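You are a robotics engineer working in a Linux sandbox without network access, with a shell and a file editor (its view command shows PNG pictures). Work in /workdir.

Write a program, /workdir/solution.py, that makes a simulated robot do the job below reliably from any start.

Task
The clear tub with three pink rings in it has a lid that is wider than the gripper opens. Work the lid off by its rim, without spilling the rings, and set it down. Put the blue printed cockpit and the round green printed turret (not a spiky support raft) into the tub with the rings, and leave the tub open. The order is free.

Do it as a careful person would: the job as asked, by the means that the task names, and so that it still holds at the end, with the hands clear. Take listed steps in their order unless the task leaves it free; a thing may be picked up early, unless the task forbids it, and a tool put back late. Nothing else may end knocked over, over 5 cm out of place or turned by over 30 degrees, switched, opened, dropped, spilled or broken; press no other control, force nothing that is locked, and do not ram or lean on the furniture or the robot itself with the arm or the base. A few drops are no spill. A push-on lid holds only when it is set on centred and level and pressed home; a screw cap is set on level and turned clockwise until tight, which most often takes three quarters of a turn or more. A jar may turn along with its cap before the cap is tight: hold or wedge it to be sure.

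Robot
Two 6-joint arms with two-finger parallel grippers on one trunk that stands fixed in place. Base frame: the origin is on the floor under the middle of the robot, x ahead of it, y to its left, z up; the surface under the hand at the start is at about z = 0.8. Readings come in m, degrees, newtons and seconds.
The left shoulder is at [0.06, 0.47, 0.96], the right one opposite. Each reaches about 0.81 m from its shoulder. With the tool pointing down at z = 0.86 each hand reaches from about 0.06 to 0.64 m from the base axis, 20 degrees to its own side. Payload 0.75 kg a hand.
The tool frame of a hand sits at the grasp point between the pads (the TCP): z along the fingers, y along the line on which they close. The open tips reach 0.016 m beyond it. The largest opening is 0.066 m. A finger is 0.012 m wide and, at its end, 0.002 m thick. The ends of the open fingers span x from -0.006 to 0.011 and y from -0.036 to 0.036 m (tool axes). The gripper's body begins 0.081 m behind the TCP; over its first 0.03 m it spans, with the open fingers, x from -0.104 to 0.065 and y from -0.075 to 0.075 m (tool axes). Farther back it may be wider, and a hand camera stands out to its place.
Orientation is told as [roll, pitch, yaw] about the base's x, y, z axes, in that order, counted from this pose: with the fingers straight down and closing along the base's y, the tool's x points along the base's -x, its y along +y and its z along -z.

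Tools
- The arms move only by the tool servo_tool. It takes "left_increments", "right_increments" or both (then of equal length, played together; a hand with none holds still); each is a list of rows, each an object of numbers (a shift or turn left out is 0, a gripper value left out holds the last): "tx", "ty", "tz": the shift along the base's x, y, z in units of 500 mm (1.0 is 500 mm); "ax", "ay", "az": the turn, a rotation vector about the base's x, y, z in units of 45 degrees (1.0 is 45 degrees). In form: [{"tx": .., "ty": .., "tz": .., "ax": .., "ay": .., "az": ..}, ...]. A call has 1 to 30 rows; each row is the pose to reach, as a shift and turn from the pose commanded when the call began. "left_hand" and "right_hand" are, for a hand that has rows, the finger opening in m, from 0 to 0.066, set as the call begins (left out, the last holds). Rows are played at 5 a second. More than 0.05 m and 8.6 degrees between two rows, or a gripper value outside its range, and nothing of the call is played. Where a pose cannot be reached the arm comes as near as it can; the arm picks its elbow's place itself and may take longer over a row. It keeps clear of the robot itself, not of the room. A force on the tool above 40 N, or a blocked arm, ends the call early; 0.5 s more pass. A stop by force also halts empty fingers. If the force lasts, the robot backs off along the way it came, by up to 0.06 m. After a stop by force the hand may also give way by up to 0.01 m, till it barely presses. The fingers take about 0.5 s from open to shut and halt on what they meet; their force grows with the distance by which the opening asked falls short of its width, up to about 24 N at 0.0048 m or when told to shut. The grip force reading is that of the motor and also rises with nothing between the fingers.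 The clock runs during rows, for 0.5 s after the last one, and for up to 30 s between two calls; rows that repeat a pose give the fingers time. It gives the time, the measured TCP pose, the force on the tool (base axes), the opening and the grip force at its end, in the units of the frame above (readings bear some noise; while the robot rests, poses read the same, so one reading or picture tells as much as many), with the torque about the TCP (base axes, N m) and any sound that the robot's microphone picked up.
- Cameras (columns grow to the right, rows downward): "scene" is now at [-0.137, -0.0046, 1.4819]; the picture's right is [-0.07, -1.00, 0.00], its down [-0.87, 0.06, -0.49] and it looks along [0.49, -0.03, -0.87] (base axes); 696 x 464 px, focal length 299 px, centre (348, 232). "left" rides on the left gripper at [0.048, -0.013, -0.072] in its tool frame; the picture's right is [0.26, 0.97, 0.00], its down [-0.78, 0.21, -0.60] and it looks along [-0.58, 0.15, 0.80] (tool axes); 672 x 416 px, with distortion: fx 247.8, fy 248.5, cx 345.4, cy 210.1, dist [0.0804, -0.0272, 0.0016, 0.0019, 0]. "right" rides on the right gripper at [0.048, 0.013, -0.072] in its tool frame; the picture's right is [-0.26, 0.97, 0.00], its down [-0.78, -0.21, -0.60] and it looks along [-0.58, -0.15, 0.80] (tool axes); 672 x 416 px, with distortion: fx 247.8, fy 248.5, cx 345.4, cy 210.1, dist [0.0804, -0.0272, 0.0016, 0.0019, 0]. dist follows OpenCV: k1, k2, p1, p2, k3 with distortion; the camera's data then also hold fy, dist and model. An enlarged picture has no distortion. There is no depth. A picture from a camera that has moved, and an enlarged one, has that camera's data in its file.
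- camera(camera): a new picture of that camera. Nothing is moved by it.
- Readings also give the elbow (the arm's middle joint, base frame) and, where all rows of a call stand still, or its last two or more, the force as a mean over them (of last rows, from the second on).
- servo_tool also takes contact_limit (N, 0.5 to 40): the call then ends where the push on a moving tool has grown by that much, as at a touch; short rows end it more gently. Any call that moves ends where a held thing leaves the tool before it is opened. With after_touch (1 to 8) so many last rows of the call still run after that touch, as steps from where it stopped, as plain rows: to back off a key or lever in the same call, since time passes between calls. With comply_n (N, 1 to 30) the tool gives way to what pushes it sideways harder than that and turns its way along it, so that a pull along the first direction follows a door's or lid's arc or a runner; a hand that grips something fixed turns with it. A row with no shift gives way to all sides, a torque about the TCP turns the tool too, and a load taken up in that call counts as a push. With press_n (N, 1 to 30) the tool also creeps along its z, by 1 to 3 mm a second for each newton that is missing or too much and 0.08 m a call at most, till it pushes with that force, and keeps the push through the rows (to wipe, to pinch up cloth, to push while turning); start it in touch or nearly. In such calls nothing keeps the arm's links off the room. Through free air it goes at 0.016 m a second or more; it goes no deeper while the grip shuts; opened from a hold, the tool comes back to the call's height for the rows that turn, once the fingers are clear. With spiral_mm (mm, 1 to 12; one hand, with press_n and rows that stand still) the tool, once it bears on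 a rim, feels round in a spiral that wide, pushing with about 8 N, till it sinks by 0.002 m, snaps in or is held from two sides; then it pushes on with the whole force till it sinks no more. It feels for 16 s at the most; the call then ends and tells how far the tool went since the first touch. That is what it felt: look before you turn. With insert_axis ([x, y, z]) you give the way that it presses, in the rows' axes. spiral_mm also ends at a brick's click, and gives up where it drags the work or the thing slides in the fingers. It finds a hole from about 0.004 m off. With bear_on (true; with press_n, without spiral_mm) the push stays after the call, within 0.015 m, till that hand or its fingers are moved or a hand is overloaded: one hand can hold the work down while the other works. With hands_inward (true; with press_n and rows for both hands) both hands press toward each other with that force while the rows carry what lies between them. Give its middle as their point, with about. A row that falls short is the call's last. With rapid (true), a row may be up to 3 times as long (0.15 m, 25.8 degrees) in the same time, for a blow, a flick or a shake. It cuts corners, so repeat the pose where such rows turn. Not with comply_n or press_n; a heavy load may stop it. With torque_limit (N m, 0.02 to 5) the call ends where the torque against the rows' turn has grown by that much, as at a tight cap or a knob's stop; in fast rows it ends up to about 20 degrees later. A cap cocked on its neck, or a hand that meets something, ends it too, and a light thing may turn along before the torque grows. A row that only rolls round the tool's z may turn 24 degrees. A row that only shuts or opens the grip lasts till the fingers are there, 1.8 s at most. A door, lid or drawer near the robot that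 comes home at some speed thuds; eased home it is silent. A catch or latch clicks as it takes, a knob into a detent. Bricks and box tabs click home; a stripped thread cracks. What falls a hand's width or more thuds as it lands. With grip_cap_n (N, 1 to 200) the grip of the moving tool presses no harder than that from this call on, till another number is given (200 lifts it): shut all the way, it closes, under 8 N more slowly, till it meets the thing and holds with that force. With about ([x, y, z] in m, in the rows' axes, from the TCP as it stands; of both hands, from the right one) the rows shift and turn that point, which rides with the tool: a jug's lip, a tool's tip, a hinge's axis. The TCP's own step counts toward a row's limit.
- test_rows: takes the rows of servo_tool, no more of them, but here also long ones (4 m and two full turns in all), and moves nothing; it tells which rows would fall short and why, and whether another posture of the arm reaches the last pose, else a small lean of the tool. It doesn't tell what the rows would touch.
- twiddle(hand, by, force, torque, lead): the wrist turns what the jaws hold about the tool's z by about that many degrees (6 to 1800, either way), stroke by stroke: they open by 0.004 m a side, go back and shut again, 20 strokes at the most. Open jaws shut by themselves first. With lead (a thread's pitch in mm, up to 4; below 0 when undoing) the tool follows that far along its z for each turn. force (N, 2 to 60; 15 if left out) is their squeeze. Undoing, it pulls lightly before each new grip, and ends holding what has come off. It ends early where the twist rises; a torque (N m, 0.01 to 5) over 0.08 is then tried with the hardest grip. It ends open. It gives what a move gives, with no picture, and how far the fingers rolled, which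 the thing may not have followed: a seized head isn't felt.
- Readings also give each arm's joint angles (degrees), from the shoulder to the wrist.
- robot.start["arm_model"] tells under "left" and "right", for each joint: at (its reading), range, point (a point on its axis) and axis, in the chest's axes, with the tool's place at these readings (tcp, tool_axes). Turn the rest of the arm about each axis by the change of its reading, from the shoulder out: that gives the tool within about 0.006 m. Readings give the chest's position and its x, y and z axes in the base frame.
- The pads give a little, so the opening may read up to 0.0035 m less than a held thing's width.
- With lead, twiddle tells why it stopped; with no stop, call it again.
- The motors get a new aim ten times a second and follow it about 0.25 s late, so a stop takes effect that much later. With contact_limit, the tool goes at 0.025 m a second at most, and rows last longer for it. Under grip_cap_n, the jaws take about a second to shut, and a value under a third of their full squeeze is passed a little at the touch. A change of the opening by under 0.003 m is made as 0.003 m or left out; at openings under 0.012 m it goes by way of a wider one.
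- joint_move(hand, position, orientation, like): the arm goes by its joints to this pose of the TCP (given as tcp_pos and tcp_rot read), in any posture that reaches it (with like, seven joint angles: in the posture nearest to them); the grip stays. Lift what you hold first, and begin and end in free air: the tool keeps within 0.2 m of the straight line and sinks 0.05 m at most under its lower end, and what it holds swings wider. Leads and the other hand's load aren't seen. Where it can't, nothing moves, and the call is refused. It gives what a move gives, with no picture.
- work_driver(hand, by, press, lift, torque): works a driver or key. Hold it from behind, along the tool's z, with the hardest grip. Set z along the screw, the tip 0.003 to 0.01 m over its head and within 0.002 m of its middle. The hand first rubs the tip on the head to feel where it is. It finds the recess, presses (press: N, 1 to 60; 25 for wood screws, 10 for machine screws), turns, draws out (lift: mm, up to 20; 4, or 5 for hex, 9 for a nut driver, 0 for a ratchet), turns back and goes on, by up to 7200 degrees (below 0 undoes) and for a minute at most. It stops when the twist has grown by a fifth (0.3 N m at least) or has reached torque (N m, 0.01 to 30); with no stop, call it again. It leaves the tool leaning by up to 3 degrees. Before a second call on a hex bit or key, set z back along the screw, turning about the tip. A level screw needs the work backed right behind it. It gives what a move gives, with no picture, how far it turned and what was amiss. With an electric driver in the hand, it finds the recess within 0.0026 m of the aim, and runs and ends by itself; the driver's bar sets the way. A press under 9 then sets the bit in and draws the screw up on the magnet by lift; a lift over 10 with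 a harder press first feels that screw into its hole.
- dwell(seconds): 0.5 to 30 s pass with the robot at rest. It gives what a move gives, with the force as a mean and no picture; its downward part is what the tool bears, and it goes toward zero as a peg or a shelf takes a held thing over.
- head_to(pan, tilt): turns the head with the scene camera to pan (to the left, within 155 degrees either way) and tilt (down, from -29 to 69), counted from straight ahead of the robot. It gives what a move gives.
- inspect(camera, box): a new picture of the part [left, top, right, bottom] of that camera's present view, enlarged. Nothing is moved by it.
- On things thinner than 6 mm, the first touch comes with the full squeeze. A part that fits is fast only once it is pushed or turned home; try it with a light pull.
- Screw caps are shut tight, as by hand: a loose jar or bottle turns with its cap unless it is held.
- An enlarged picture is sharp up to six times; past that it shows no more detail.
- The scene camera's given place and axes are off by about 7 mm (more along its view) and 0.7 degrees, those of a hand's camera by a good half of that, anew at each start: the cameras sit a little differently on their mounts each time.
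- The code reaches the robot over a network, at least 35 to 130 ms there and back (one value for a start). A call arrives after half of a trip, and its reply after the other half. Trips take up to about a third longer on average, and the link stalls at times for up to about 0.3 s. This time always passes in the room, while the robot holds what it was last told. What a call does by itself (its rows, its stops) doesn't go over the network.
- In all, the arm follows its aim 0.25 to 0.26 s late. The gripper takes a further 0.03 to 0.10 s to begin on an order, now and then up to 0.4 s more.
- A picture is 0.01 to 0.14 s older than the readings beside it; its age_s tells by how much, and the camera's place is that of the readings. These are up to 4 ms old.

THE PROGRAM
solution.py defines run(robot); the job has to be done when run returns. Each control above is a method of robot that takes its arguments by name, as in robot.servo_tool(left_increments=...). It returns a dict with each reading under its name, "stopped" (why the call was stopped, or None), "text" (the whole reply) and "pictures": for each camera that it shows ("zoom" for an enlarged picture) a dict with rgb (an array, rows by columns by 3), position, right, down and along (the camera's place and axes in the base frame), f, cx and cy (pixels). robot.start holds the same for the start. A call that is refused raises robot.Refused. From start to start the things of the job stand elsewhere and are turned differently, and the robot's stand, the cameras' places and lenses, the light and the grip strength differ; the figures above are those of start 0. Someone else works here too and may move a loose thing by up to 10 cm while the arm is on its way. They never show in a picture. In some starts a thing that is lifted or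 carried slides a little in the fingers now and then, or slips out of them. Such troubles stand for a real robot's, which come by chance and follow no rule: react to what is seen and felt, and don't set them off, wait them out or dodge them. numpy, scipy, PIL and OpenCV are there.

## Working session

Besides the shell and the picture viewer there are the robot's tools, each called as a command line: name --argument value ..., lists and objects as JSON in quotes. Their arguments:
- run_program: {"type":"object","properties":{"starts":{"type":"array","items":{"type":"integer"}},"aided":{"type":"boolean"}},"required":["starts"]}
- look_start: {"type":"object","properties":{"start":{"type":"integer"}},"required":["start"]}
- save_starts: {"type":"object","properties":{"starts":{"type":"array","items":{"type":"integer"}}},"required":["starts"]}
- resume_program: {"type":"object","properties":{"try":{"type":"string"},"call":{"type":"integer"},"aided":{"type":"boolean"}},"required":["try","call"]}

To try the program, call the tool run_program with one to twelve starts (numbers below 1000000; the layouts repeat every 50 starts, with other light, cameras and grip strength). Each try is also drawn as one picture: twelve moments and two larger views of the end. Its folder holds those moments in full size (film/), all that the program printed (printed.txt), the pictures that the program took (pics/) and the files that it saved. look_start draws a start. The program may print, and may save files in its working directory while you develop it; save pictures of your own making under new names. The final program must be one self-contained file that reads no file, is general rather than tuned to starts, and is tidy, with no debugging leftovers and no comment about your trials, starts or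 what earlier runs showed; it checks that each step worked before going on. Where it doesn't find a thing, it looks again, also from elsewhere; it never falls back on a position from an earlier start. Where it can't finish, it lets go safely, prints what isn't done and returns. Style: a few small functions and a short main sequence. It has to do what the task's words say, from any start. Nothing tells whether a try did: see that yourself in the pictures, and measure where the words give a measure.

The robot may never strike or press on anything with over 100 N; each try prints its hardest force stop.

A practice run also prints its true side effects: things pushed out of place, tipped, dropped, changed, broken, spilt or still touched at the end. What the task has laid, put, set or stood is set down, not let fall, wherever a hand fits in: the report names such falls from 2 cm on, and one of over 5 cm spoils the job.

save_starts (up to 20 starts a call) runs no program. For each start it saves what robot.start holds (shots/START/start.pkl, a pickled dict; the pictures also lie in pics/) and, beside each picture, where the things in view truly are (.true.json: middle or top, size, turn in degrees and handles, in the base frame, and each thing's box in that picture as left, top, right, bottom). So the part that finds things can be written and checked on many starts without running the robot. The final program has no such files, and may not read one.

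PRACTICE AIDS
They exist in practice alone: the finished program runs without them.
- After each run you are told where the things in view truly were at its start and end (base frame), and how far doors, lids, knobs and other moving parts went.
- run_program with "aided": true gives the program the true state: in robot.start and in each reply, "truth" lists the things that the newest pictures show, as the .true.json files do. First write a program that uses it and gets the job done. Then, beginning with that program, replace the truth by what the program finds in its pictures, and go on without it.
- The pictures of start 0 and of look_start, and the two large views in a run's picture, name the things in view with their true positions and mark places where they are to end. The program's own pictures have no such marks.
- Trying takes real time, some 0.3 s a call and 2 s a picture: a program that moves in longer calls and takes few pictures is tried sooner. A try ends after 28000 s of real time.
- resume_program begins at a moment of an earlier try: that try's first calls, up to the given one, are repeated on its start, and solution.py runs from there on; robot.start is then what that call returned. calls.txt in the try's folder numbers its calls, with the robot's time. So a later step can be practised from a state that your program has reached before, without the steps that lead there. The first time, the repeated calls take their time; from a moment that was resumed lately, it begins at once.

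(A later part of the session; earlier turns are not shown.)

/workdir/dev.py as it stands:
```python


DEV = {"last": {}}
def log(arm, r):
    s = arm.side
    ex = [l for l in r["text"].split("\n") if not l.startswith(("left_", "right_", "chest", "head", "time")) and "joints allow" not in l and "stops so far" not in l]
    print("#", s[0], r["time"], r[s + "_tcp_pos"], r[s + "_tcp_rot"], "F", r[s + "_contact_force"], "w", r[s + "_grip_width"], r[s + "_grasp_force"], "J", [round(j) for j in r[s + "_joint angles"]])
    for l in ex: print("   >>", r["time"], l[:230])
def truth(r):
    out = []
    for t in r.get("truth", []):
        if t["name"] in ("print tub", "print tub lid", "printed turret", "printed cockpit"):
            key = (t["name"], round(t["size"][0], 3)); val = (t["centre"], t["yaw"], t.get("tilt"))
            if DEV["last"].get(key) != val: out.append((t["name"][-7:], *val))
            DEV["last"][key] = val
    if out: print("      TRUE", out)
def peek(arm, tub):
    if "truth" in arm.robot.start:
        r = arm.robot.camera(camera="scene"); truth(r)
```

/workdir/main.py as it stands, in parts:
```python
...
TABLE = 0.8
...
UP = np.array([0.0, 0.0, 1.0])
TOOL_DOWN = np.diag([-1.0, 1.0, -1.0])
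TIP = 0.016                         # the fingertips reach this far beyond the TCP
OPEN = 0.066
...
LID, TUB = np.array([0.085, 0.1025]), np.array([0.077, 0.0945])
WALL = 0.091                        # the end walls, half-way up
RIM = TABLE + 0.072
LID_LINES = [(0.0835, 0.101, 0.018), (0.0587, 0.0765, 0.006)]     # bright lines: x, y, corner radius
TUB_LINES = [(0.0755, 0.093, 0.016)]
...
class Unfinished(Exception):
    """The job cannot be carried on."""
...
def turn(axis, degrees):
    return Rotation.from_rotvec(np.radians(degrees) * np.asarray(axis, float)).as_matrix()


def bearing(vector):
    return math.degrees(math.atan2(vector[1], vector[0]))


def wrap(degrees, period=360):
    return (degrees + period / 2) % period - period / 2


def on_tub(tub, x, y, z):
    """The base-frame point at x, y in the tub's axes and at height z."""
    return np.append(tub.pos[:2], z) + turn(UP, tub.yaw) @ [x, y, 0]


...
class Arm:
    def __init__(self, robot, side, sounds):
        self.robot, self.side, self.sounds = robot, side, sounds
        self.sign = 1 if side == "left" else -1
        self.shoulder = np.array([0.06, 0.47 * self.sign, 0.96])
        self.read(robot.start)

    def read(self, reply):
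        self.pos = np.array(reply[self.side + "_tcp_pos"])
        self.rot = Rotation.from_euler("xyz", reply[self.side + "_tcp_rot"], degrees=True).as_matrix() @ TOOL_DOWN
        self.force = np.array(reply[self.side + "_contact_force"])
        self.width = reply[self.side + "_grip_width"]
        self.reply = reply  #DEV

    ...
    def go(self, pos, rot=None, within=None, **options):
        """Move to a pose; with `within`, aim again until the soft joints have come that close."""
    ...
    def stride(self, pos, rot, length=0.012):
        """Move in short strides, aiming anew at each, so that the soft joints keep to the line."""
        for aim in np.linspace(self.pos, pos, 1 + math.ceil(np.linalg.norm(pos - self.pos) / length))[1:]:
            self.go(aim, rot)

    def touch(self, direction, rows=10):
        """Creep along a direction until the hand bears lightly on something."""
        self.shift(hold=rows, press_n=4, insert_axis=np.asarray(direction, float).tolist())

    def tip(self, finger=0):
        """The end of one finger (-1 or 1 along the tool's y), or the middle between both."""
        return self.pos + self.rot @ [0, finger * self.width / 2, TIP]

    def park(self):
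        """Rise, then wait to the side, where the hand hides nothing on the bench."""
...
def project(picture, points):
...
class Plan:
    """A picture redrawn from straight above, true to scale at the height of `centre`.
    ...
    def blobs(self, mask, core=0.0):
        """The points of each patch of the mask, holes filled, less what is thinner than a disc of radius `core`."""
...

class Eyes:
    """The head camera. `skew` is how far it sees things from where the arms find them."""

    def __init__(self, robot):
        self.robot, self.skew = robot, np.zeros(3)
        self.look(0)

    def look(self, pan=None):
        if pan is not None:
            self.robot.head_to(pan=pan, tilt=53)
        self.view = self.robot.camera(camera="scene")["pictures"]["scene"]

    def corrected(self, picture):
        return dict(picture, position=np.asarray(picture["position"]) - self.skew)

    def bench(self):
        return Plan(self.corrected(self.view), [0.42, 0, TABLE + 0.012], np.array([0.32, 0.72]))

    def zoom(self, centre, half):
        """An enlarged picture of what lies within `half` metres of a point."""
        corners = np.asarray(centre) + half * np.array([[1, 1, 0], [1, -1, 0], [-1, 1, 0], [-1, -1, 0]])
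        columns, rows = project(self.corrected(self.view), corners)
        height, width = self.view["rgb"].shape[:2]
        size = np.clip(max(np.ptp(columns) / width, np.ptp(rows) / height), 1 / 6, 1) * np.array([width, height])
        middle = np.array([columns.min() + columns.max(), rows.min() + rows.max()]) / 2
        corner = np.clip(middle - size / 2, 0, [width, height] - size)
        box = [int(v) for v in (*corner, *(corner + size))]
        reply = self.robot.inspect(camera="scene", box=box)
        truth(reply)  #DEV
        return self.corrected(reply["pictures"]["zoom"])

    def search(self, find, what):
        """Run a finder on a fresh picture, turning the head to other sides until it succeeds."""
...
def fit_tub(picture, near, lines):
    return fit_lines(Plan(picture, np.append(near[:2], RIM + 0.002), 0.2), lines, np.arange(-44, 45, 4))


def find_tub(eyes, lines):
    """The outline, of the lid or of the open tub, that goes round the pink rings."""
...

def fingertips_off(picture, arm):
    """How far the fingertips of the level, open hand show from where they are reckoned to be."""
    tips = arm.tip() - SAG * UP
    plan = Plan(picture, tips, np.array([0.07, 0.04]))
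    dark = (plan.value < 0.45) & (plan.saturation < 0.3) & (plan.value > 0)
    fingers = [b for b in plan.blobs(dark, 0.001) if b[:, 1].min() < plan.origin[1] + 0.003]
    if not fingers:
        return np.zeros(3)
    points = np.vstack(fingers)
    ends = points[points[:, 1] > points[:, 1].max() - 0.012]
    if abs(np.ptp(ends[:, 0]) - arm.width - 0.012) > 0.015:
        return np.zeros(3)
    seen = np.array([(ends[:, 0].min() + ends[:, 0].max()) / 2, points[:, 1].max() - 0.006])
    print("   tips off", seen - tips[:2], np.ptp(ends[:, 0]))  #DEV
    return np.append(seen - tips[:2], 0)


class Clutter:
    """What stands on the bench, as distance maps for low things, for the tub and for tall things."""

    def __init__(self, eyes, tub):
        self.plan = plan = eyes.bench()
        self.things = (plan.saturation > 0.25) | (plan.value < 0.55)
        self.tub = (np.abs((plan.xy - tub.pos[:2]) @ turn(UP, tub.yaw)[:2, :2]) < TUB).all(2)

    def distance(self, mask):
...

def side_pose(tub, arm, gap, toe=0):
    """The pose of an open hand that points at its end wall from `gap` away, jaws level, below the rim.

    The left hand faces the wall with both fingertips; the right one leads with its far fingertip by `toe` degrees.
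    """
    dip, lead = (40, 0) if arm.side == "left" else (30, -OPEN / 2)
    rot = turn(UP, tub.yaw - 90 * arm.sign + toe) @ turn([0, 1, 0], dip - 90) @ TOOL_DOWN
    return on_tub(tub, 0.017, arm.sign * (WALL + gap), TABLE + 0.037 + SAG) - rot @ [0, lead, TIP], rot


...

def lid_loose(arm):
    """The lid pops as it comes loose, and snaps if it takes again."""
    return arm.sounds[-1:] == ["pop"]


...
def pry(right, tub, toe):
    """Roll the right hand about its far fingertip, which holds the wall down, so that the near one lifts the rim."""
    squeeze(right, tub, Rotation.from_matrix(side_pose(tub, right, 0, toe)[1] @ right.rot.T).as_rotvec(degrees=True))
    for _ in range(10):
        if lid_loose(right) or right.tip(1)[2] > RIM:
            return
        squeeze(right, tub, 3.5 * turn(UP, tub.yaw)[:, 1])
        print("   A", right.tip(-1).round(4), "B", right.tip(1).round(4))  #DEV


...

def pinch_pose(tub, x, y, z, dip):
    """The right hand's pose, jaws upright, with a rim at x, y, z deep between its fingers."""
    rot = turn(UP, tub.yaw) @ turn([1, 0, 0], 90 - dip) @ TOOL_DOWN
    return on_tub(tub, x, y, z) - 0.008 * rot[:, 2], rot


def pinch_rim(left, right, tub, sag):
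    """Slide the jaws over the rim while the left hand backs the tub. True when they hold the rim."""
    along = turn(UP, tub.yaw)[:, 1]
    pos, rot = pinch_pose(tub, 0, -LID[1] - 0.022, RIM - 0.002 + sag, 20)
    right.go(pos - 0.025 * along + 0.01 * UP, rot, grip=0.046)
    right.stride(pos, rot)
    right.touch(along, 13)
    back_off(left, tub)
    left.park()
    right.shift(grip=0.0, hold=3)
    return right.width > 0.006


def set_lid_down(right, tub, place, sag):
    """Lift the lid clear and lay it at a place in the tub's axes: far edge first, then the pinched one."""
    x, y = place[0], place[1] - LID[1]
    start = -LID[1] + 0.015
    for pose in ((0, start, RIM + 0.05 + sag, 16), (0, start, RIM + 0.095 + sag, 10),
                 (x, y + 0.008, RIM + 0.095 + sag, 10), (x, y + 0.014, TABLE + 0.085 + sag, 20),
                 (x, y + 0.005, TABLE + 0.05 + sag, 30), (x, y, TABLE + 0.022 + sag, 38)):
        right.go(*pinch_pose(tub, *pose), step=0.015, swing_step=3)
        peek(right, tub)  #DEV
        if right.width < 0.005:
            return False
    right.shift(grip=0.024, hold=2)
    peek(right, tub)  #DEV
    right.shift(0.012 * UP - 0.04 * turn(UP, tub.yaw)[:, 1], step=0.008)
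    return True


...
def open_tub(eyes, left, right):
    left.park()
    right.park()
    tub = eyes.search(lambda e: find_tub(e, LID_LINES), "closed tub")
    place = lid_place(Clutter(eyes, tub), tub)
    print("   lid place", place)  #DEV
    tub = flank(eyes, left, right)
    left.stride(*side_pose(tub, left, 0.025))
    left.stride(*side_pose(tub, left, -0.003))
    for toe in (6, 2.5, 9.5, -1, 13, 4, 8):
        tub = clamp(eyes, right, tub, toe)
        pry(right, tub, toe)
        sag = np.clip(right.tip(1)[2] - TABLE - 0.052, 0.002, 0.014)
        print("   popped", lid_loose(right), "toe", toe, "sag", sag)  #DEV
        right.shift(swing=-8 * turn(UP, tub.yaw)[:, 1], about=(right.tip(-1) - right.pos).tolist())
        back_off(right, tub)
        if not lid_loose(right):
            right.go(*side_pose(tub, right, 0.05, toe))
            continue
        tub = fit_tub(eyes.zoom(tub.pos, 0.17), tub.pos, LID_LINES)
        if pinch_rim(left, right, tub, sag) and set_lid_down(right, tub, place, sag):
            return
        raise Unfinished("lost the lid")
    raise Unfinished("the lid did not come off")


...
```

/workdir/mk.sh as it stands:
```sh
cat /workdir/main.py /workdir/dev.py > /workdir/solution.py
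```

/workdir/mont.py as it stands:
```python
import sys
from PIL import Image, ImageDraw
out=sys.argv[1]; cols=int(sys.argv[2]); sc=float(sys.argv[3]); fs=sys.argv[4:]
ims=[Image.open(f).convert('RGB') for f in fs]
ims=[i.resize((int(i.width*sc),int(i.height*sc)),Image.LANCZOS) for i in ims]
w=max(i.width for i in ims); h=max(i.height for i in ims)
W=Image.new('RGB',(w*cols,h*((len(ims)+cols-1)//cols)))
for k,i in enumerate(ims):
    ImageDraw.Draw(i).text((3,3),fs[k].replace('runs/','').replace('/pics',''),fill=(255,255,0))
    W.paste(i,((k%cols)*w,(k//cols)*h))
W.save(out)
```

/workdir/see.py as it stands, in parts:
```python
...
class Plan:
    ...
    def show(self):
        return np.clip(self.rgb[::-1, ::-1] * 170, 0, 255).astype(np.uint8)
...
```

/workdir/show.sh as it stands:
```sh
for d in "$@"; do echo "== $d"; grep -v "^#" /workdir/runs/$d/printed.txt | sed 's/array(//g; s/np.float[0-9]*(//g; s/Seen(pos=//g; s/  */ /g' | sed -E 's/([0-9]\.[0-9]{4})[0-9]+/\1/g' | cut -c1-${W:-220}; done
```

```bash
cd /workdir && for s in 0 4 9 7; do ./show.sh 015_start$s | grep -v "^ A " | cut -c1-150 | head -32; done; ls runs/015_start0/pics runs/015_start4/pics
```

```text
== 015_start0
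 TRUE [('int tub', [0.33, -0.1, 0.836], -90.0, 0), ('cockpit', [0.375, 0.044, 0.812], -170.0, 0), (' turret', [0.401, 0.211, 0.814], -140.0, 0), ('tub
 tub [ 0.326, -0.082, 0.874]), yaw=0.0), score=0.3904))
 lid place (-5.5511e-17), -0.23))
 tub [ 0.326, -0.082, 0.874]), yaw=0.0), score=0.3909))
 now [ 0.326, -0.082, 0.874]), yaw=0.0), score=0.4306))
 tips off [-0.008 0.015] 0.0879
 TRUE [('int tub', [0.339, -0.103, 0.836], -96.0, 0), ('tub lid', [0.339, -0.103, 0.87], -96.0, 0)]
 clamped [ 0.343, -0.099, 0.874]), yaw=-6.0), score=0.4068))
 popped False toe 6 sag 0.014
 TRUE [('int tub', [0.341, -0.105, 0.836], -96.0, 0), ('tub lid', [0.341, -0.105, 0.87], -96.0, 0)]
 clamped [ 0.345, -0.102, 0.874]), yaw=-5.0), score=0.4044))
 popped False toe 2.5 sag 0.014
 TRUE [('int tub', [0.348, -0.105, 0.836], -96.0, 0), ('tub lid', [0.348, -0.105, 0.87], -96.0, 0)]
 clamped [ 0.352, -0.102, 0.874]), yaw=-6.0), score=0.4155))
 popped False toe 9.5 sag 0.014
 TRUE [('int tub', [0.348, -0.107, 0.836], -96.0, 0), ('tub lid', [0.348, -0.107, 0.87], -96.0, 0)]
 clamped [ 0.352, -0.103, 0.874]), yaw=-5.0), score=0.4066))
 popped False toe -1 sag 0.014
 >> 119.0 heard: pop
 >> 120.5 heard: snap
 TRUE [('int tub', [0.355, -0.106, 0.836], -95.0, 0), ('tub lid', [0.355, -0.104, 0.869], -95.0, 0)]
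 clamped [ 0.359, -0.1 , 0.874]), yaw=-4.5), score=0.4223))
 popped False toe 13 sag 0.014
 TRUE [('int tub', [0.355, -0.106, 0.836], -92.0, 0), ('tub lid', [0.355, -0.105, 0.869], -92.0, 0)]
 clamped [ 0.359, -0.101, 0.874]), yaw=-2.0), score=0.4185))
 popped False toe 4 sag 0.014
 TRUE [('int tub', [0.357, -0.106, 0.836], -91.0, 0), ('tub lid', [0.358, -0.105, 0.869], -91.0, 0)]
 clamped [ 0.361, -0.101, 0.874]), yaw=0.0), score=0.4166))
 popped False toe 8 sag 0.014
Not done: the lid did not come off
== 015_start4
 TRUE [('int tub', [0.38, -0.1, 0.836], -90.0, 0), ('cockpit', [0.345, 0.037, 0.812], -180.0, 0), (' turret', [0.491, 0.271, 0.814], 19.0, 0), ('tub l
 tub [ 0.379, -0.106, 0.874]), yaw=0.0), score=0.3930))
 lid place (-5.5511e-17), -0.23))
 tub [ 0.379, -0.106, 0.874]), yaw=1.5), score=0.3958))
 now [ 0.379, -0.106, 0.874]), yaw=0.0), score=0.4562))
 tips off [ 0.0205 -0.023 ] 0.0830
 TRUE [('int tub', [0.387, -0.086, 0.836], -92.0, 0), ('tub lid', [0.387, -0.086, 0.87], -92.0, 0)]
 clamped [ 0.3655, -0.069 , 0.874 ]), yaw=-1.5), score=0.4318))
 popped False toe 6 sag 0.014
 TRUE [('int tub', [0.395, -0.088, 0.836], -93.0, 0), ('tub lid', [0.395, -0.088, 0.87], -93.0, 0)]
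 clamped [ 0.3725, -0.071 , 0.874 ]), yaw=-2.0), score=0.4288))
 popped False toe 2.5 sag 0.014
 TRUE [('int tub', [0.401, -0.086, 0.836], -91.0, 0), ('cockpit', [0.345, 0.04, 0.812], -179.0, 0), ('tub lid', [0.401, -0.087, 0.869], -91.0, 0)]
 clamped [ 0.3785, -0.07 , 0.874 ]), yaw=0.0), score=0.4392))
 popped False toe 9.5 sag 0.014
 TRUE [('int tub', [0.405, -0.087, 0.836], -92.0, 0), ('tub lid', [0.405, -0.088, 0.869], -92.0, 0)]
 clamped [ 0.3825, -0.071 , 0.874 ]), yaw=-1.5), score=0.4425))
 popped False toe -1 sag 0.014
 TRUE [('int tub', [0.407, -0.086, 0.836], -87.0, 0), ('cockpit', [0.346, 0.041, 0.812], -179.0, 0), ('tub lid', [0.406, -0.087, 0.869], -87.0, 0)]
 clamped [ 0.3835, -0.07 , 0.874 ]), yaw=3.5), score=0.4428))
 popped False toe 13 sag 0.014
 TRUE [('int tub', [0.414, -0.084, 0.836], -90.0, 0), ('tub lid', [0.414, -0.085, 0.869], -91.0, 0)]
 clamped [ 0.3915, -0.068 , 0.874 ]), yaw=0.0), score=0.4331))
 popped False toe 4 sag 0.014
 TRUE [('int tub', [0.42, -0.085, 0.836], -90.0, 0), ('cockpit', [0.347, 0.042, 0.812], -178.0, 0), ('tub lid', [0.42, -0.086, 0.869], -90.0, 0)]
 clamped [ 0.3975, -0.069 , 0.874 ]), yaw=1.0), score=0.4276))
 popped False toe 8 sag 0.014
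Not done: the lid did not come off
== 015_start9
 TRUE [('int tub', [0.38, -0.15, 0.836], -90.0, 0), ('cockpit', [0.429, 0.038, 0.812], -86.0, 0), (' turret', [0.344, 0.021, 0.814], -38.0, 0), ('tub 
 tub [ 0.39 , -0.165, 0.874]), yaw=0.0), score=0.4075))
 lid place (-5.5511e-17), -0.23))
 tub [ 0.39 , -0.165, 0.874]), yaw=0.0), score=0.4138))
 now [ 0.39 , -0.165, 0.874]), yaw=0.0), score=0.4496))
 tips off [ 0.0095 -0.026 ] 0.0890
 TRUE [('int tub', [0.383, -0.146, 0.836], -89.0, 0), ('tub lid', [0.384, -0.147, 0.869], -89.0, 0)]
 clamped [ 0.3845, -0.136 , 0.874 ]), yaw=0.5), score=0.4379))
 >> 46.0 heard: pop
 popped True toe 6 sag 0.0097
 TRUE [('int tub', [0.383, -0.147, 0.836], -89.0, 0), ('tub lid', [0.383, -0.148, 0.871], -89.0, 0)]
 TRUE [('int tub', [0.382, -0.136, 0.836], -89.0, 0), ('tub lid', [0.384, -0.127, 0.891], -89.0, 13)]
 TRUE [('tub lid', [0.385, -0.122, 0.955], -89.0, 10)]
 TRUE [('tub lid', [0.393, -0.36, 0.974], -90.0, 9)]
 TRUE [('tub lid', [0.391, -0.365, 0.861], -90.0, 20)]
 TRUE [('tub lid', [0.389, -0.365, 0.831], -90.0, 15)]
 TRUE [('tub lid', [0.389, -0.366, 0.816], -90.0, 6)]
 TRUE [('tub lid', [0.389, -0.366, 0.805], -90.0, 0)]
 tub [ 0.354, -0.128, 0.874]), yaw=0.5), score=0.2625))
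== 015_start7
 TRUE [('int tub', [0.38, -0.2, 0.836], -90.0, 0), ('cockpit', [0.274, 0.133, 0.812], 63.0, 0), (' turret', [0.471, 0.124, 0.814], 72.0, 0), ('tub lid
 tub [ 0.382, -0.199, 0.874]), yaw=0.0), score=0.3851))
 lid place (-5.5511e-17), -0.23))
 tub [ 0.382, -0.199, 0.874]), yaw=0.0), score=0.3950))
 now [ 0.382, -0.199, 0.874]), yaw=0.0), score=0.4713))
 tips off [ 0.019 -0.012] 0.0840
 TRUE [('int tub', [0.386, -0.183, 0.836], -91.0, 0), ('tub lid', [0.386, -0.183, 0.87], -91.0, 0)]
 clamped [ 0.369, -0.17 , 0.874]), yaw=-0.5), score=0.4521))
 >> 43.9 heard: pop
 popped True toe 6 sag 0.002
 TRUE [('int tub', [0.38, -0.188, 0.836], -90.0, 0), ('tub lid', [0.38, -0.189, 0.871], -90.0, 0)]
 TRUE [('int tub', [0.381, -0.177, 0.836], -91.0, 0), ('tub lid', [0.383, -0.168, 0.898], -92.0, 14)]
 TRUE [('int tub', [0.38, -0.177, 0.836], -90.0, 0), ('tub lid', [0.379, -0.165, 0.956], -90.0, 11)]
 TRUE [('tub lid', [0.381, -0.403, 0.973], -91.0, 9)]
 TRUE [('tub lid', [0.383, -0.405, 0.862], -92.0, 20)]
 TRUE [('tub lid', [0.384, -0.406, 0.834], -93.0, 14)]
 TRUE [('tub lid', [0.383, -0.405, 0.817], -94.0, 5)]
 TRUE [('tub lid', [0.382, -0.405, 0.805], -94.0, 0)]
 tub [ 0.364, -0.158, 0.874]), yaw=0.0), score=0.2238))
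runs/015_start0/pics:
000_left.json
000_left.png
000_right.json
000_right.png
000_scene.json
000_scene.png
002_scene.json
002_scene.png
006_scene.json
006_scene.png
007_zoom.json
007_zoom.png
008_scene.json
008_scene.png
009_zoom.json
009_zoom.png
018_zoom.json
018_zoom.png
040_zoom.json
040_zoom.png
066_zoom.json
066_zoom.png
091_zoom.json
091_zoom.png
116_zoom.json
116_zoom.png
142_zoom.json
142_zoom.png
167_zoom.json
167_zoom.png
191_zoom.json
191_zoom.png

runs/015_start4/pics:
000_left.json
000_left.png
000_right.json
000_right.png
000_scene.json
000_scene.png
002_scene.json
002_scene.png
006_scene.json
006_scene.png
007_zoom.json
007_zoom.png
008_scene.json
008_scene.png
009_zoom.json
009_zoom.png
018_zoom.json
018_zoom.png
043_zoom.json
043_zoom.png
068_zoom.json
068_zoom.png
091_zoom.json
091_zoom.png
116_zoom.json
116_zoom.png
141_zoom.json
141_zoom.png
168_zoom.json
168_zoom.png
193_zoom.json
193_zoom.png
```

```bash
cd /workdir && sed -n 6,95p runs/015_start4/printed.txt | cut -c1-150 | sed 's/ J .*//' ; python mont.py /tmp/m.png 2 1.0 runs/015_start4/pics/018_zoom.png runs/015_start4/pics/043_zoom.png runs/015_start4/pics/068_zoom.png runs/015_start4/pics/141_zoom.png
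```

```text
   tub Seen(pos=array([ 0.379, -0.106,  0.874]), yaw=np.float64(1.5), score=np.float32(0.39580092))
# l 11.7 [0.3855, 0.0844, 0.9811] [-0.7, -49.9, -87.6] F [-13.0, 9.0, -2.2] w 0.056 0.0
# l 12.9 [0.3946, 0.0733, 0.8916] [0.4, -50.9, -89.2] F [4.3, -1.1, 5.6] w 0.056 0.1
# l 13.6 [0.3904, 0.0775, 0.8698] [0.3, -49.9, -88.7] F [5.0, -1.5, 5.7] w 0.056 0.2
# r 17.0 [0.3617, -0.2804, 0.9806] [1.4, -60.3, 90.4] F [-10.9, -0.2, -0.6] w 0.0661 0.1
# r 18.1 [0.3701, -0.2747, 0.8881] [-1.2, -60.5, 93.2] F [3.1, -1.1, 4.5] w 0.0661 0.0
# r 18.9 [0.3673, -0.2759, 0.8666] [0.2, -60.0, 91.7] F [2.2, 0.0, 4.6] w 0.0661 0.1
   now Seen(pos=array([ 0.379, -0.106,  0.874]), yaw=np.float64(0.0), score=np.float32(0.45625415))
   tips off [ 0.0205 -0.023 ] 0.08300000000000002
# l 20.4 [0.384, 0.0731, 0.8598] [-1.1, -49.4, -88.7] F [-12.6, 9.2, 3.6] w 0.056 0.1
# l 21.1 [0.3815, 0.0614, 0.8613] [-0.1, -50.2, -90.7] F [-11.2, 10.4, 5.4] w 0.056 0.1
# l 21.9 [0.3797, 0.0536, 0.8583] [-0.2, -49.9, -90.0] F [-11.7, 11.2, 4.5] w 0.056 0.0
# l 22.7 [0.3756, 0.0453, 0.8544] [0.3, -49.6, -90.0] F [-11.5, 10.8, 4.9] w 0.056 0.1
# l 23.4 [0.3753, 0.0362, 0.8539] [0.2, -50.3, -90.0] F [-11.1, 10.4, 4.9] w 0.056 0.0
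# l 24.2 [0.3762, 0.026, 0.8544] [-0.2, -50.2, -89.8] F [-11.0, 11.6, 3.7] w 0.056 0.0
# l 24.9 [0.3748, 0.0172, 0.8536] [-0.2, -50.1, -89.9] F [-11.3, 12.5, 4.8] w 0.056 0.0
# r 25.7 [0.361, -0.268, 0.8607] [0.8, -59.5, 94.2] F [-10.2, -0.5, 5.2] w 0.0661 0.0
# r 26.5 [0.3581, -0.2574, 0.8613] [0.5, -60.1, 96.0] F [-8.8, -1.4, 4.5] w 0.0661 0.1
# r 27.2 [0.3585, -0.2465, 0.8618] [-1.0, -60.5, 96.9] F [4.2, -0.5, 3.5] w 0.0661 0.1
# r 28.0 [0.3527, -0.238, 0.8582] [-0.8, -59.9, 96.9] F [3.1, -1.0, 5.5] w 0.0661 0.1
# r 28.7 [0.3482, -0.2293, 0.8536] [0.4, -59.9, 95.4] F [3.5, -1.0, 4.7] w 0.0661 0.0
# r 29.5 [0.3443, -0.2191, 0.8519] [0.5, -60.0, 95.3] F [2.8, 0.4, 5.4] w 0.0661 0.0
# r 30.3 [0.3402, -0.2118, 0.8496] [0.9, -59.8, 95.7] F [-9.5, -3.7, 5.6] w 0.0661 0.1
# r 31.0 [0.3432, -0.2034, 0.8515] [0.2, -60.1, 96.0] F [-7.7, -3.8, 3.9] w 0.0661 0.2
# r 34.2 [0.3442, -0.1921, 0.8524] [-0.3, -60.1, 96.4] F [-9.8, -5.7, 4.9] w 0.0661 0.0
# r 34.9 [0.3456, -0.1899, 0.8523] [-0.3, -60.0, 96.0] F [-9.1, -10.1, 7.3] w 0.0658 0.1
# r 35.7 [0.3471, -0.1879, 0.8524] [-0.3, -60.0, 95.7] F [-9.7, -12.9, 6.7] w 0.0658 0.1
# r 36.5 [0.3478, -0.186, 0.8521] [-0.3, -59.9, 95.5] F [-9.7, -15.9, 8.9] w 0.0658 0.1
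# r 37.2 [0.348, -0.1856, 0.8521] [-0.3, -59.9, 95.4] F [-9.1, -15.7, 8.5] w 0.0658 0.0
# r 38.0 [0.3487, -0.1846, 0.8523] [-0.4, -59.9, 95.4] F [-8.6, -17.0, 8.3] w 0.0658 0.0
      TRUE [('int tub', [0.387, -0.086, 0.836], -92.0, 0), ('tub lid', [0.387, -0.086, 0.87], -92.0, 0)]
   clamped Seen(pos=array([ 0.3655, -0.069 ,  0.874 ]), yaw=np.float64(-1.5), score=np.float32(0.43182534))
# r 39.4 [0.3494, -0.1835, 0.8522] [-0.4, -59.9, 95.2] F [-5.7, -16.6, 8.4] w 0.0658 0.0
# r 40.4 [0.3495, -0.1827, 0.8504] [5.6, -59.6, 89.7] F [-10.7, -13.4, 5.5] w 0.0661 0.1
   A [ 0.3809 -0.1663  0.8407] B [ 0.3151 -0.1716  0.844 ]
# r 41.3 [0.3508, -0.1815, 0.8521] [12.5, -59.5, 83.9] F [-11.9, -17.0, 5.3] w 0.0661 0.0
   A [ 0.3815 -0.165   0.8405] B [ 0.316  -0.1704  0.8478]
# r 42.3 [0.3515, -0.1811, 0.8531] [18.5, -59.1, 78.4] F [-12.4, -17.7, 6.1] w 0.0661 0.1
   A [ 0.3817 -0.1648  0.8399] B [ 0.3166 -0.1698  0.8507]
# r 43.2 [0.353, -0.1811, 0.8554] [25.4, -58.4, 72.5] F [-10.9, -14.9, 4.5] w 0.0661 0.0
   A [ 0.3823 -0.1648  0.8404] B [ 0.3181 -0.1698  0.8553]
# r 44.2 [0.3545, -0.1803, 0.8573] [31.5, -57.5, 67.3] F [-11.5, -17.9, 6.1] w 0.0661 0.0
   A [ 0.3828 -0.1639  0.8407] B [ 0.3196 -0.169   0.8592]
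# r 45.1 [0.3556, -0.1801, 0.8592] [37.6, -55.7, 62.1] F [-11.9, -18.5, 6.3] w 0.0661 0.0
   A [ 0.3828 -0.1638  0.8407] B [ 0.3209 -0.1687  0.8634]
# r 46.1 [0.357, -0.1801, 0.8615] [43.2, -54.2, 57.4] F [-10.8, -15.7, 5.7] w 0.0661 0.1
   A [ 0.3831 -0.1638  0.8414] B [ 0.3227 -0.1687  0.8679]
# r 47.1 [0.3586, -0.1798, 0.863] [47.9, -52.3, 53.5] F [-12.0, -19.0, 6.6] w 0.0661 0.0
   A [ 0.3835 -0.1635  0.8414] B [ 0.3248 -0.1683  0.8714]
# r 48.0 [0.3596, -0.1797, 0.864] [52.8, -50.7, 49.5] F [-10.9, -17.6, 7.3] w 0.0661 0.0
   A [ 0.3832 -0.1632  0.8412] B [ 0.3263 -0.1682  0.8745]
   popped False toe 6 sag 0.014
# r 49.0 [0.3546, -0.1804, 0.8512] [44.0, -53.5, 57.5] F [11.6, -11.1, -7.5] w 0.0661 0.1
# r 50.4 [0.3501, -0.214, 0.8543] [44.8, -53.7, 56.7] F [11.1, 3.9, -9.1] w 0.0661 0.0
# r 51.7 [0.3453, -0.2267, 0.8538] [0.0, -60.5, 95.3] F [10.9, 1.8, -8.9] w 0.0661 0.1
# r 52.5 [0.3474, -0.2172, 0.8526] [-0.3, -59.8, 91.3] F [10.0, 0.3, -9.2] w 0.0661 0.1
# r 53.4 [0.3429, -0.2032, 0.8521] [0.3, -59.6, 90.7] F [-3.3, -1.1, -6.0] w 0.0661 0.0
# r 54.1 [0.3458, -0.1952, 0.8557] [-1.3, -60.0, 92.1] F [-5.7, -4.3, -0.5] w 0.0661 0.1
# r 54.9 [0.3494, -0.1893, 0.8566] [-1.7, -60.1, 92.1] F [-9.4, -10.7, 7.6] w 0.0661 0.0
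# r 58.0 [0.35, -0.1888, 0.8566] [-1.7, -60.1, 92.1] F [-5.1, -8.8, 7.6] w 0.0661 0.1
# r 58.8 [0.3505, -0.188, 0.8565] [-1.7, -60.1, 92.0] F [-10.3, -14.4, 8.1] w 0.0661 0.1
# r 59.6 [0.3514, -0.1865, 0.8566] [-1.8, -60.1, 91.9] F [-8.9, -16.5, 10.2] w 0.0661 0.0
      TRUE [('int tub', [0.395, -0.088, 0.836], -93.0, 0), ('tub lid', [0.395, -0.088, 0.87], -93.0, 0)]
   clamped Seen(pos=array([ 0.3725, -0.071 ,  0.874 ]), yaw=np.float64(-2.0), score=np.float32(0.4288634))
# r 60.9 [0.3521, -0.1859, 0.8558] [-0.6, -59.9, 90.9] F [-9.7, -12.0, 7.3] w 0.0661 0.1
# r 61.9 [0.3523, -0.1841, 0.8543] [5.7, -59.5, 85.7] F [-11.7, -13.5, 4.9] w 0.0661 0.0
   A [ 0.3847 -0.1699  0.8446] B [ 0.3187 -0.1707  0.8479]
# r 63.0 [0.3531, -0.182, 0.8567] [12.8, -59.0, 79.8] F [-10.4, -14.3, 6.0] w 0.0661 0.1
   A [ 0.3848 -0.1677  0.8449] B [ 0.3191 -0.1687  0.8524]
# r 63.9 [0.355, -0.1807, 0.859] [18.8, -58.4, 74.2] F [-13.5, -18.0, 6.4] w 0.0661 0.0
   A [ 0.3861 -0.1667  0.8455] B [ 0.321  -0.1671  0.8566]
# r 64.9 [0.3552, -0.1798, 0.8613] [25.3, -57.5, 68.7] F [-12.4, -14.4, 5.7] w 0.0661 0.0
   A [ 0.3854 -0.1657  0.8459] B [ 0.3211 -0.1662  0.8611]
# r 65.8 [0.3565, -0.1789, 0.8634] [31.8, -56.4, 63.5] F [-12.3, -17.5, 6.2] w 0.0661 0.1
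   A [ 0.3856 -0.1646  0.8462] B [ 0.3224 -0.1655  0.8655]
# r 66.8 [0.3572, -0.1778, 0.8651] [37.4, -54.7, 58.8] F [-13.9, -15.8, 6.4] w 0.0661 0.0
   A [ 0.3852 -0.1635  0.8462] B [ 0.3233 -0.1643  0.8694]
# r 67.8 [0.3584, -0.1765, 0.8676] [42.1, -53.2, 55.0] F [-12.4, -15.8, 7.0] w 0.0661 0.0
   A [ 0.3853 -0.1621  0.8472] B [ 0.3248 -0.163   0.8738]
   popped False toe 2.5 sag 0.014
# r 68.9 [0.359, -0.1798, 0.8548] [32.6, -55.9, 62.5] F [10.1, -15.6, -5.1] w 0.0661 0.0
# r 70.3 [0.3536, -0.2132, 0.8559] [33.3, -55.9, 62.2] F [10.0, 4.7, -9.2] w 0.0661 0.0
# r 71.4 [0.3493, -0.2268, 0.8544] [0.4, -60.5, 90.9] F [10.7, 1.6, -8.7] w 0.0661 0.0
# r 72.2 [0.3541, -0.2206, 0.8602] [-3.2, -60.1, 99.3] F [-9.1, -1.9, 4.5] w 0.0661 0.1
# r 73.0 [0.3519, -0.2075, 0.8531] [0.3, -59.9, 97.9] F [-10.2, -5.0, 5.9] w 0.0661 0.0
# r 73.7 [0.354, -0.2004, 0.8516] [0.4, -60.2, 97.6] F [-8.6, -5.4, 5.3] w 0.0661 0.0
# r 74.5 [0.3546, -0.1931, 0.8506] [0.0, -59.8, 97.3] F [-7.4, -3.7, 3.2] w 0.0661 0.1
# r 77.6 [0.357, -0.1896, 0.8509] [0.4, -59.6, 96.2] F [-7.9, -8.3, 4.7] w 0.0661 0.1
# r 78.4 [0.3582, -0.1879, 0.8507] [0.4, -59.5, 95.9] F [-8.8, -12.1, 5.0] w 0.0661 0.1
# r 79.2 [0.3596, -0.1859, 0.8506] [0.3, -59.4, 95.8] F [-9.2, -13.3, 5.2] w 0.0661 0.0
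```

View /tmp/m.png

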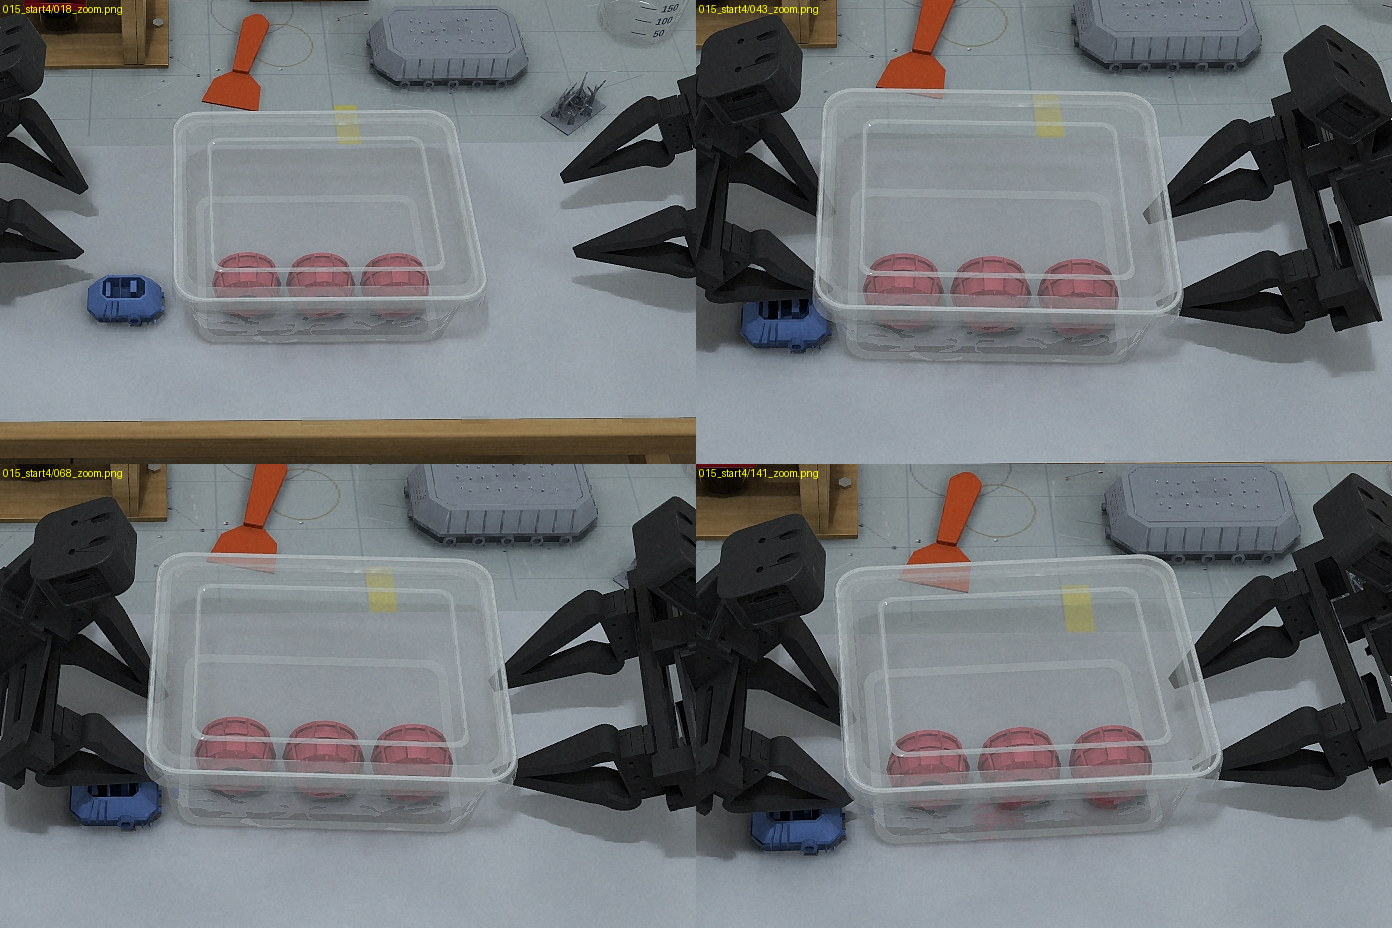

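```bash
cd /workdir && python - <<'EOF'
s=open('main.py').read()
# per-hand calibration
s=s.replace('''        self.shoulder = np.array([0.06, 0.47 * self.sign, 0.96])
''','''        self.shoulder = np.array([0.06, 0.47 * self.sign, 0.96])
        self.off, self.twist = np.zeros(3), 0.0     # where the level hand is seen and felt, less where it reads
''')
a=s.index('class Eyes:'); b=s.index('    def zoom(self, centre, half):')
s=s[:a]+'''class Eyes:
    """The head camera."""

    def __init__(self, robot):
        self.robot = robot
        self.look(0)

    def look(self, pan=None):
        if pan is not None:
            self.robot.head_to(pan=pan, tilt=53)
        self.view = self.robot.camera(camera="scene")["pictures"]["scene"]

    def bench(self):
        return Plan(self.view, [0.42, 0, TABLE + 0.012], np.array([0.32, 0.72]))

'''+s[b:]
s=s.replace("project(self.corrected(self.view), corners)","project(self.view, corners)").replace('return self.corrected(reply["pictures"]["zoom"])','return reply["pictures"]["zoom"]')
a=s.index('def fingertips_off'); b=s.index('class Clutter:')
s=s[:a]+'''def find_fingertips(picture, arm):
    """The upper corners of the two fingertips that rest on the lid, in the order of the tool's y."""
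    plan = Plan(picture, np.append(arm.tip()[:2], LID_TOP + 0.01), np.array([0.07, 0.04]))
    dark = (plan.value < 0.45) & (plan.saturation < 0.35) & (plan.value > 0)
    ahead = np.cross(arm.rot[:, 1], UP)[:2] * -1
    fingers = sorted(plan.blobs(dark), key=len)[-2:]
    tips = sorted((b[b @ ahead > (b @ ahead).max() - 0.0015].mean(0) for b in fingers), key=lambda p: p @ arm.rot[:2, 1])
    print("   tips", tips, ahead)  #DEV
    return tips if len(tips) == 2 and abs(np.linalg.norm(tips[1] - tips[0]) - arm.width) < 0.012 else None


'''+s[b:]
a=s.index('def side_pose('); b=s.index('def lid_loose(arm):')
s=s[:a]+'''def side_pose(tub, arm, gap, toe=0, height=0.036):
    """The pose of an open hand that points at its end wall from `gap` away, jaws level.

    The left hand faces the wall with both fingertips; the right one leads with its far fingertip by `toe` degrees.
    """
    dip, lead = (38, 0) if arm.side == "left" else (30, -OPEN / 2)
    rot = turn(UP, tub.yaw - 90 * arm.sign + toe - arm.twist) @ turn([0, 1, 0], dip - 90) @ TOOL_DOWN
    return on_tub(tub, 0.017, arm.sign * (WALL + gap), TABLE + height) - arm.off - rot @ [0, lead, TIP], rot


def calibrate(picture, arm):
    """Compare the readings of a hand that rests on the lid with where its fingertips are. False if they don't show."""
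    tips = find_fingertips(picture, arm)
    if tips is None:
        return False
    corner = 0.006 * arm.rot[:, 0]
    arm.off = np.append(np.mean(tips, 0) - (arm.tip() - corner)[:2], LID_TOP - (arm.tip() + corner)[2])
    arm.twist = wrap(bearing(tips[1] - tips[0]) - bearing(arm.rot[:, 1]))
    print("   CAL", arm.side, arm.off.round(4), round(arm.twist, 1), round(np.linalg.norm(tips[1] - tips[0]) - arm.width, 4))  #DEV
    return True


def stays(eyes, tub):
    now = fit_tub(eyes.zoom(tub.pos, 0.17), tub.pos, LID_LINES)
    print("   now", now)  #DEV
    return now.score > 0.2 and np.linalg.norm(now.pos - tub.pos) < 0.008 and abs(now.yaw - tub.yaw) < 3


def feel_lid(eyes, left, right):
    """Find the closed tub and rest both hands on its lid, to learn how far off their readings are."""
    for _ in range(5):
        left.park()
        right.park()
        tub = eyes.search(lambda e: find_tub(e, LID_LINES), "closed tub")
        for arm, opening in ((left, 0.056), (right, OPEN)):
            arm.go(*side_pose(tub, arm, 0.02, height=0.17), grip=opening)
            arm.go(*side_pose(tub, arm, 0.0, height=0.135))
        if not stays(eyes, tub):
            continue
        for arm in (left, right):
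            arm.stride(*side_pose(tub, arm, -0.02, height=0.105), 0.02)
            arm.touch(-UP, 14)
        picture = eyes.zoom(tub.pos, 0.15)
        if calibrate(picture, left) and calibrate(picture, right) and stays(eyes, tub):
            return tub
    raise Unfinished("I cannot get my hands onto the lid")


def flank(arm, tub):
    """Take a hand from the top of the lid down beside the end wall."""
    for gap, height in ((0.0, 0.11), (0.075, 0.11), (0.075, 0.06)):
        arm.go(*side_pose(tub, arm, gap, height=height))


'''+s[b:]
s=s.replace('''    tub = flank(eyes, left, right)
''','''    tub = feel_lid(eyes, left, right)
    flank(left, tub)
    flank(right, tub)
''')
s=s.replace('''        if lid_loose(right) or right.tip(1)[2] > RIM:''','''        if lid_loose(right) or (right.tip(1) + right.off)[2] > RIM - 0.004:''')
s=s.replace('''print("   A", right.tip(-1).round(4), "B", right.tip(1).round(4))''','''print("   A", (right.tip(-1) + right.off).round(4), "B", (right.tip(1) + right.off).round(4))''')
s=s.replace('''        sag = np.clip(right.tip(1)[2] - TABLE - 0.052, 0.002, 0.014)
        print("   popped", lid_loose(right), "toe", toe, "sag", sag)  #DEV
''','''        print("   popped", lid_loose(right), "toe", toe, "A", (right.tip(-1) + right.off).round(4), "B", (right.tip(1) + right.off).round(4))  #DEV
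''')
s=s.replace("pinch_rim(left, right, tub, sag) and set_lid_down(right, tub, place, sag)","pinch_rim(left, right, tub) and set_lid_down(right, tub, place)")
s=s.replace("def pinch_rim(left, right, tub, sag):","def pinch_rim(left, right, tub):").replace("def set_lid_down(right, tub, place, sag):","def set_lid_down(right, tub, place):")
s=s.replace(" + sag,",",")
s=s.replace("def pinch_pose(tub, x, y, z, dip):","def pinch_pose(right, tub, x, y, z, dip):").replace("pinch_pose(tub, 0, -LID[1] - 0.022, RIM - 0.002, 20)","pinch_pose(right, tub, 0, -LID[1] - 0.022, RIM + 0.002, 20)").replace("pinch_pose(tub, *pose)","pinch_pose(right, tub, *pose)")
s=s.replace('''    rot = turn(UP, tub.yaw) @ turn([1, 0, 0], 90 - dip) @ TOOL_DOWN
    return on_tub(tub, x, y, z) - 0.008 * rot[:, 2], rot''','''    rot = turn(UP, tub.yaw - right.twist) @ turn([1, 0, 0], 90 - dip) @ TOOL_DOWN
    return on_tub(tub, x, y, z) - right.off - 0.008 * rot[:, 2], rot''')
s=s.replace("RIM = TABLE + 0.072\n","RIM, LID_TOP = TABLE + 0.072, TABLE + 0.075\n")
s=s.replace("for toe in (6, 2.5, 9.5, -1, 13, 4, 8):","for toe in (4.5, 1.5, 7.5, -1.5):")
open('main.py','w').write(s)
EOF
./mk.sh; python - <<'EOF'
import numpy as np,sys
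sys.path.insert(0,'/workdir')
import main as m
for sign in (1,-1):
    rot=m.turn(m.UP,-90*sign)@m.turn([0,1,0],30-90)@m.TOOL_DOWN
    print(rot.round(2), -np.cross(rot[:,1],m.UP))
EOF
```

```text
[[-0.    1.    0.  ]
 [ 0.5   0.   -0.87]
 [-0.87  0.   -0.5 ]] [-2.22044605e-16  1.00000000e+00 -0.00000000e+00]
[[-0.   -1.    0.  ]
 [-0.5   0.    0.87]
 [-0.87  0.   -0.5 ]] [-2.22044605e-16 -1.00000000e+00  0.00000000e+00]
```

```bash
cd /workdir && sed -i 's/ahead = np.cross(arm.rot\[:, 1\], UP)\[:2\] \* -1/ahead = np.cross(arm.rot[:, 1], UP)[:2]/' main.py && cat >> dev.py <<'EOF'
import builtins
def print(*a):
    with open("log.txt", "a") as f: builtins.print(*a, file=f)
    if str(a[0]).startswith(("Done", "Not done")): builtins.print(*a)
EOF
sed -i 's#printed.txt#log.txt#' show.sh && ./mk.sh
```

```text
(no output)
```

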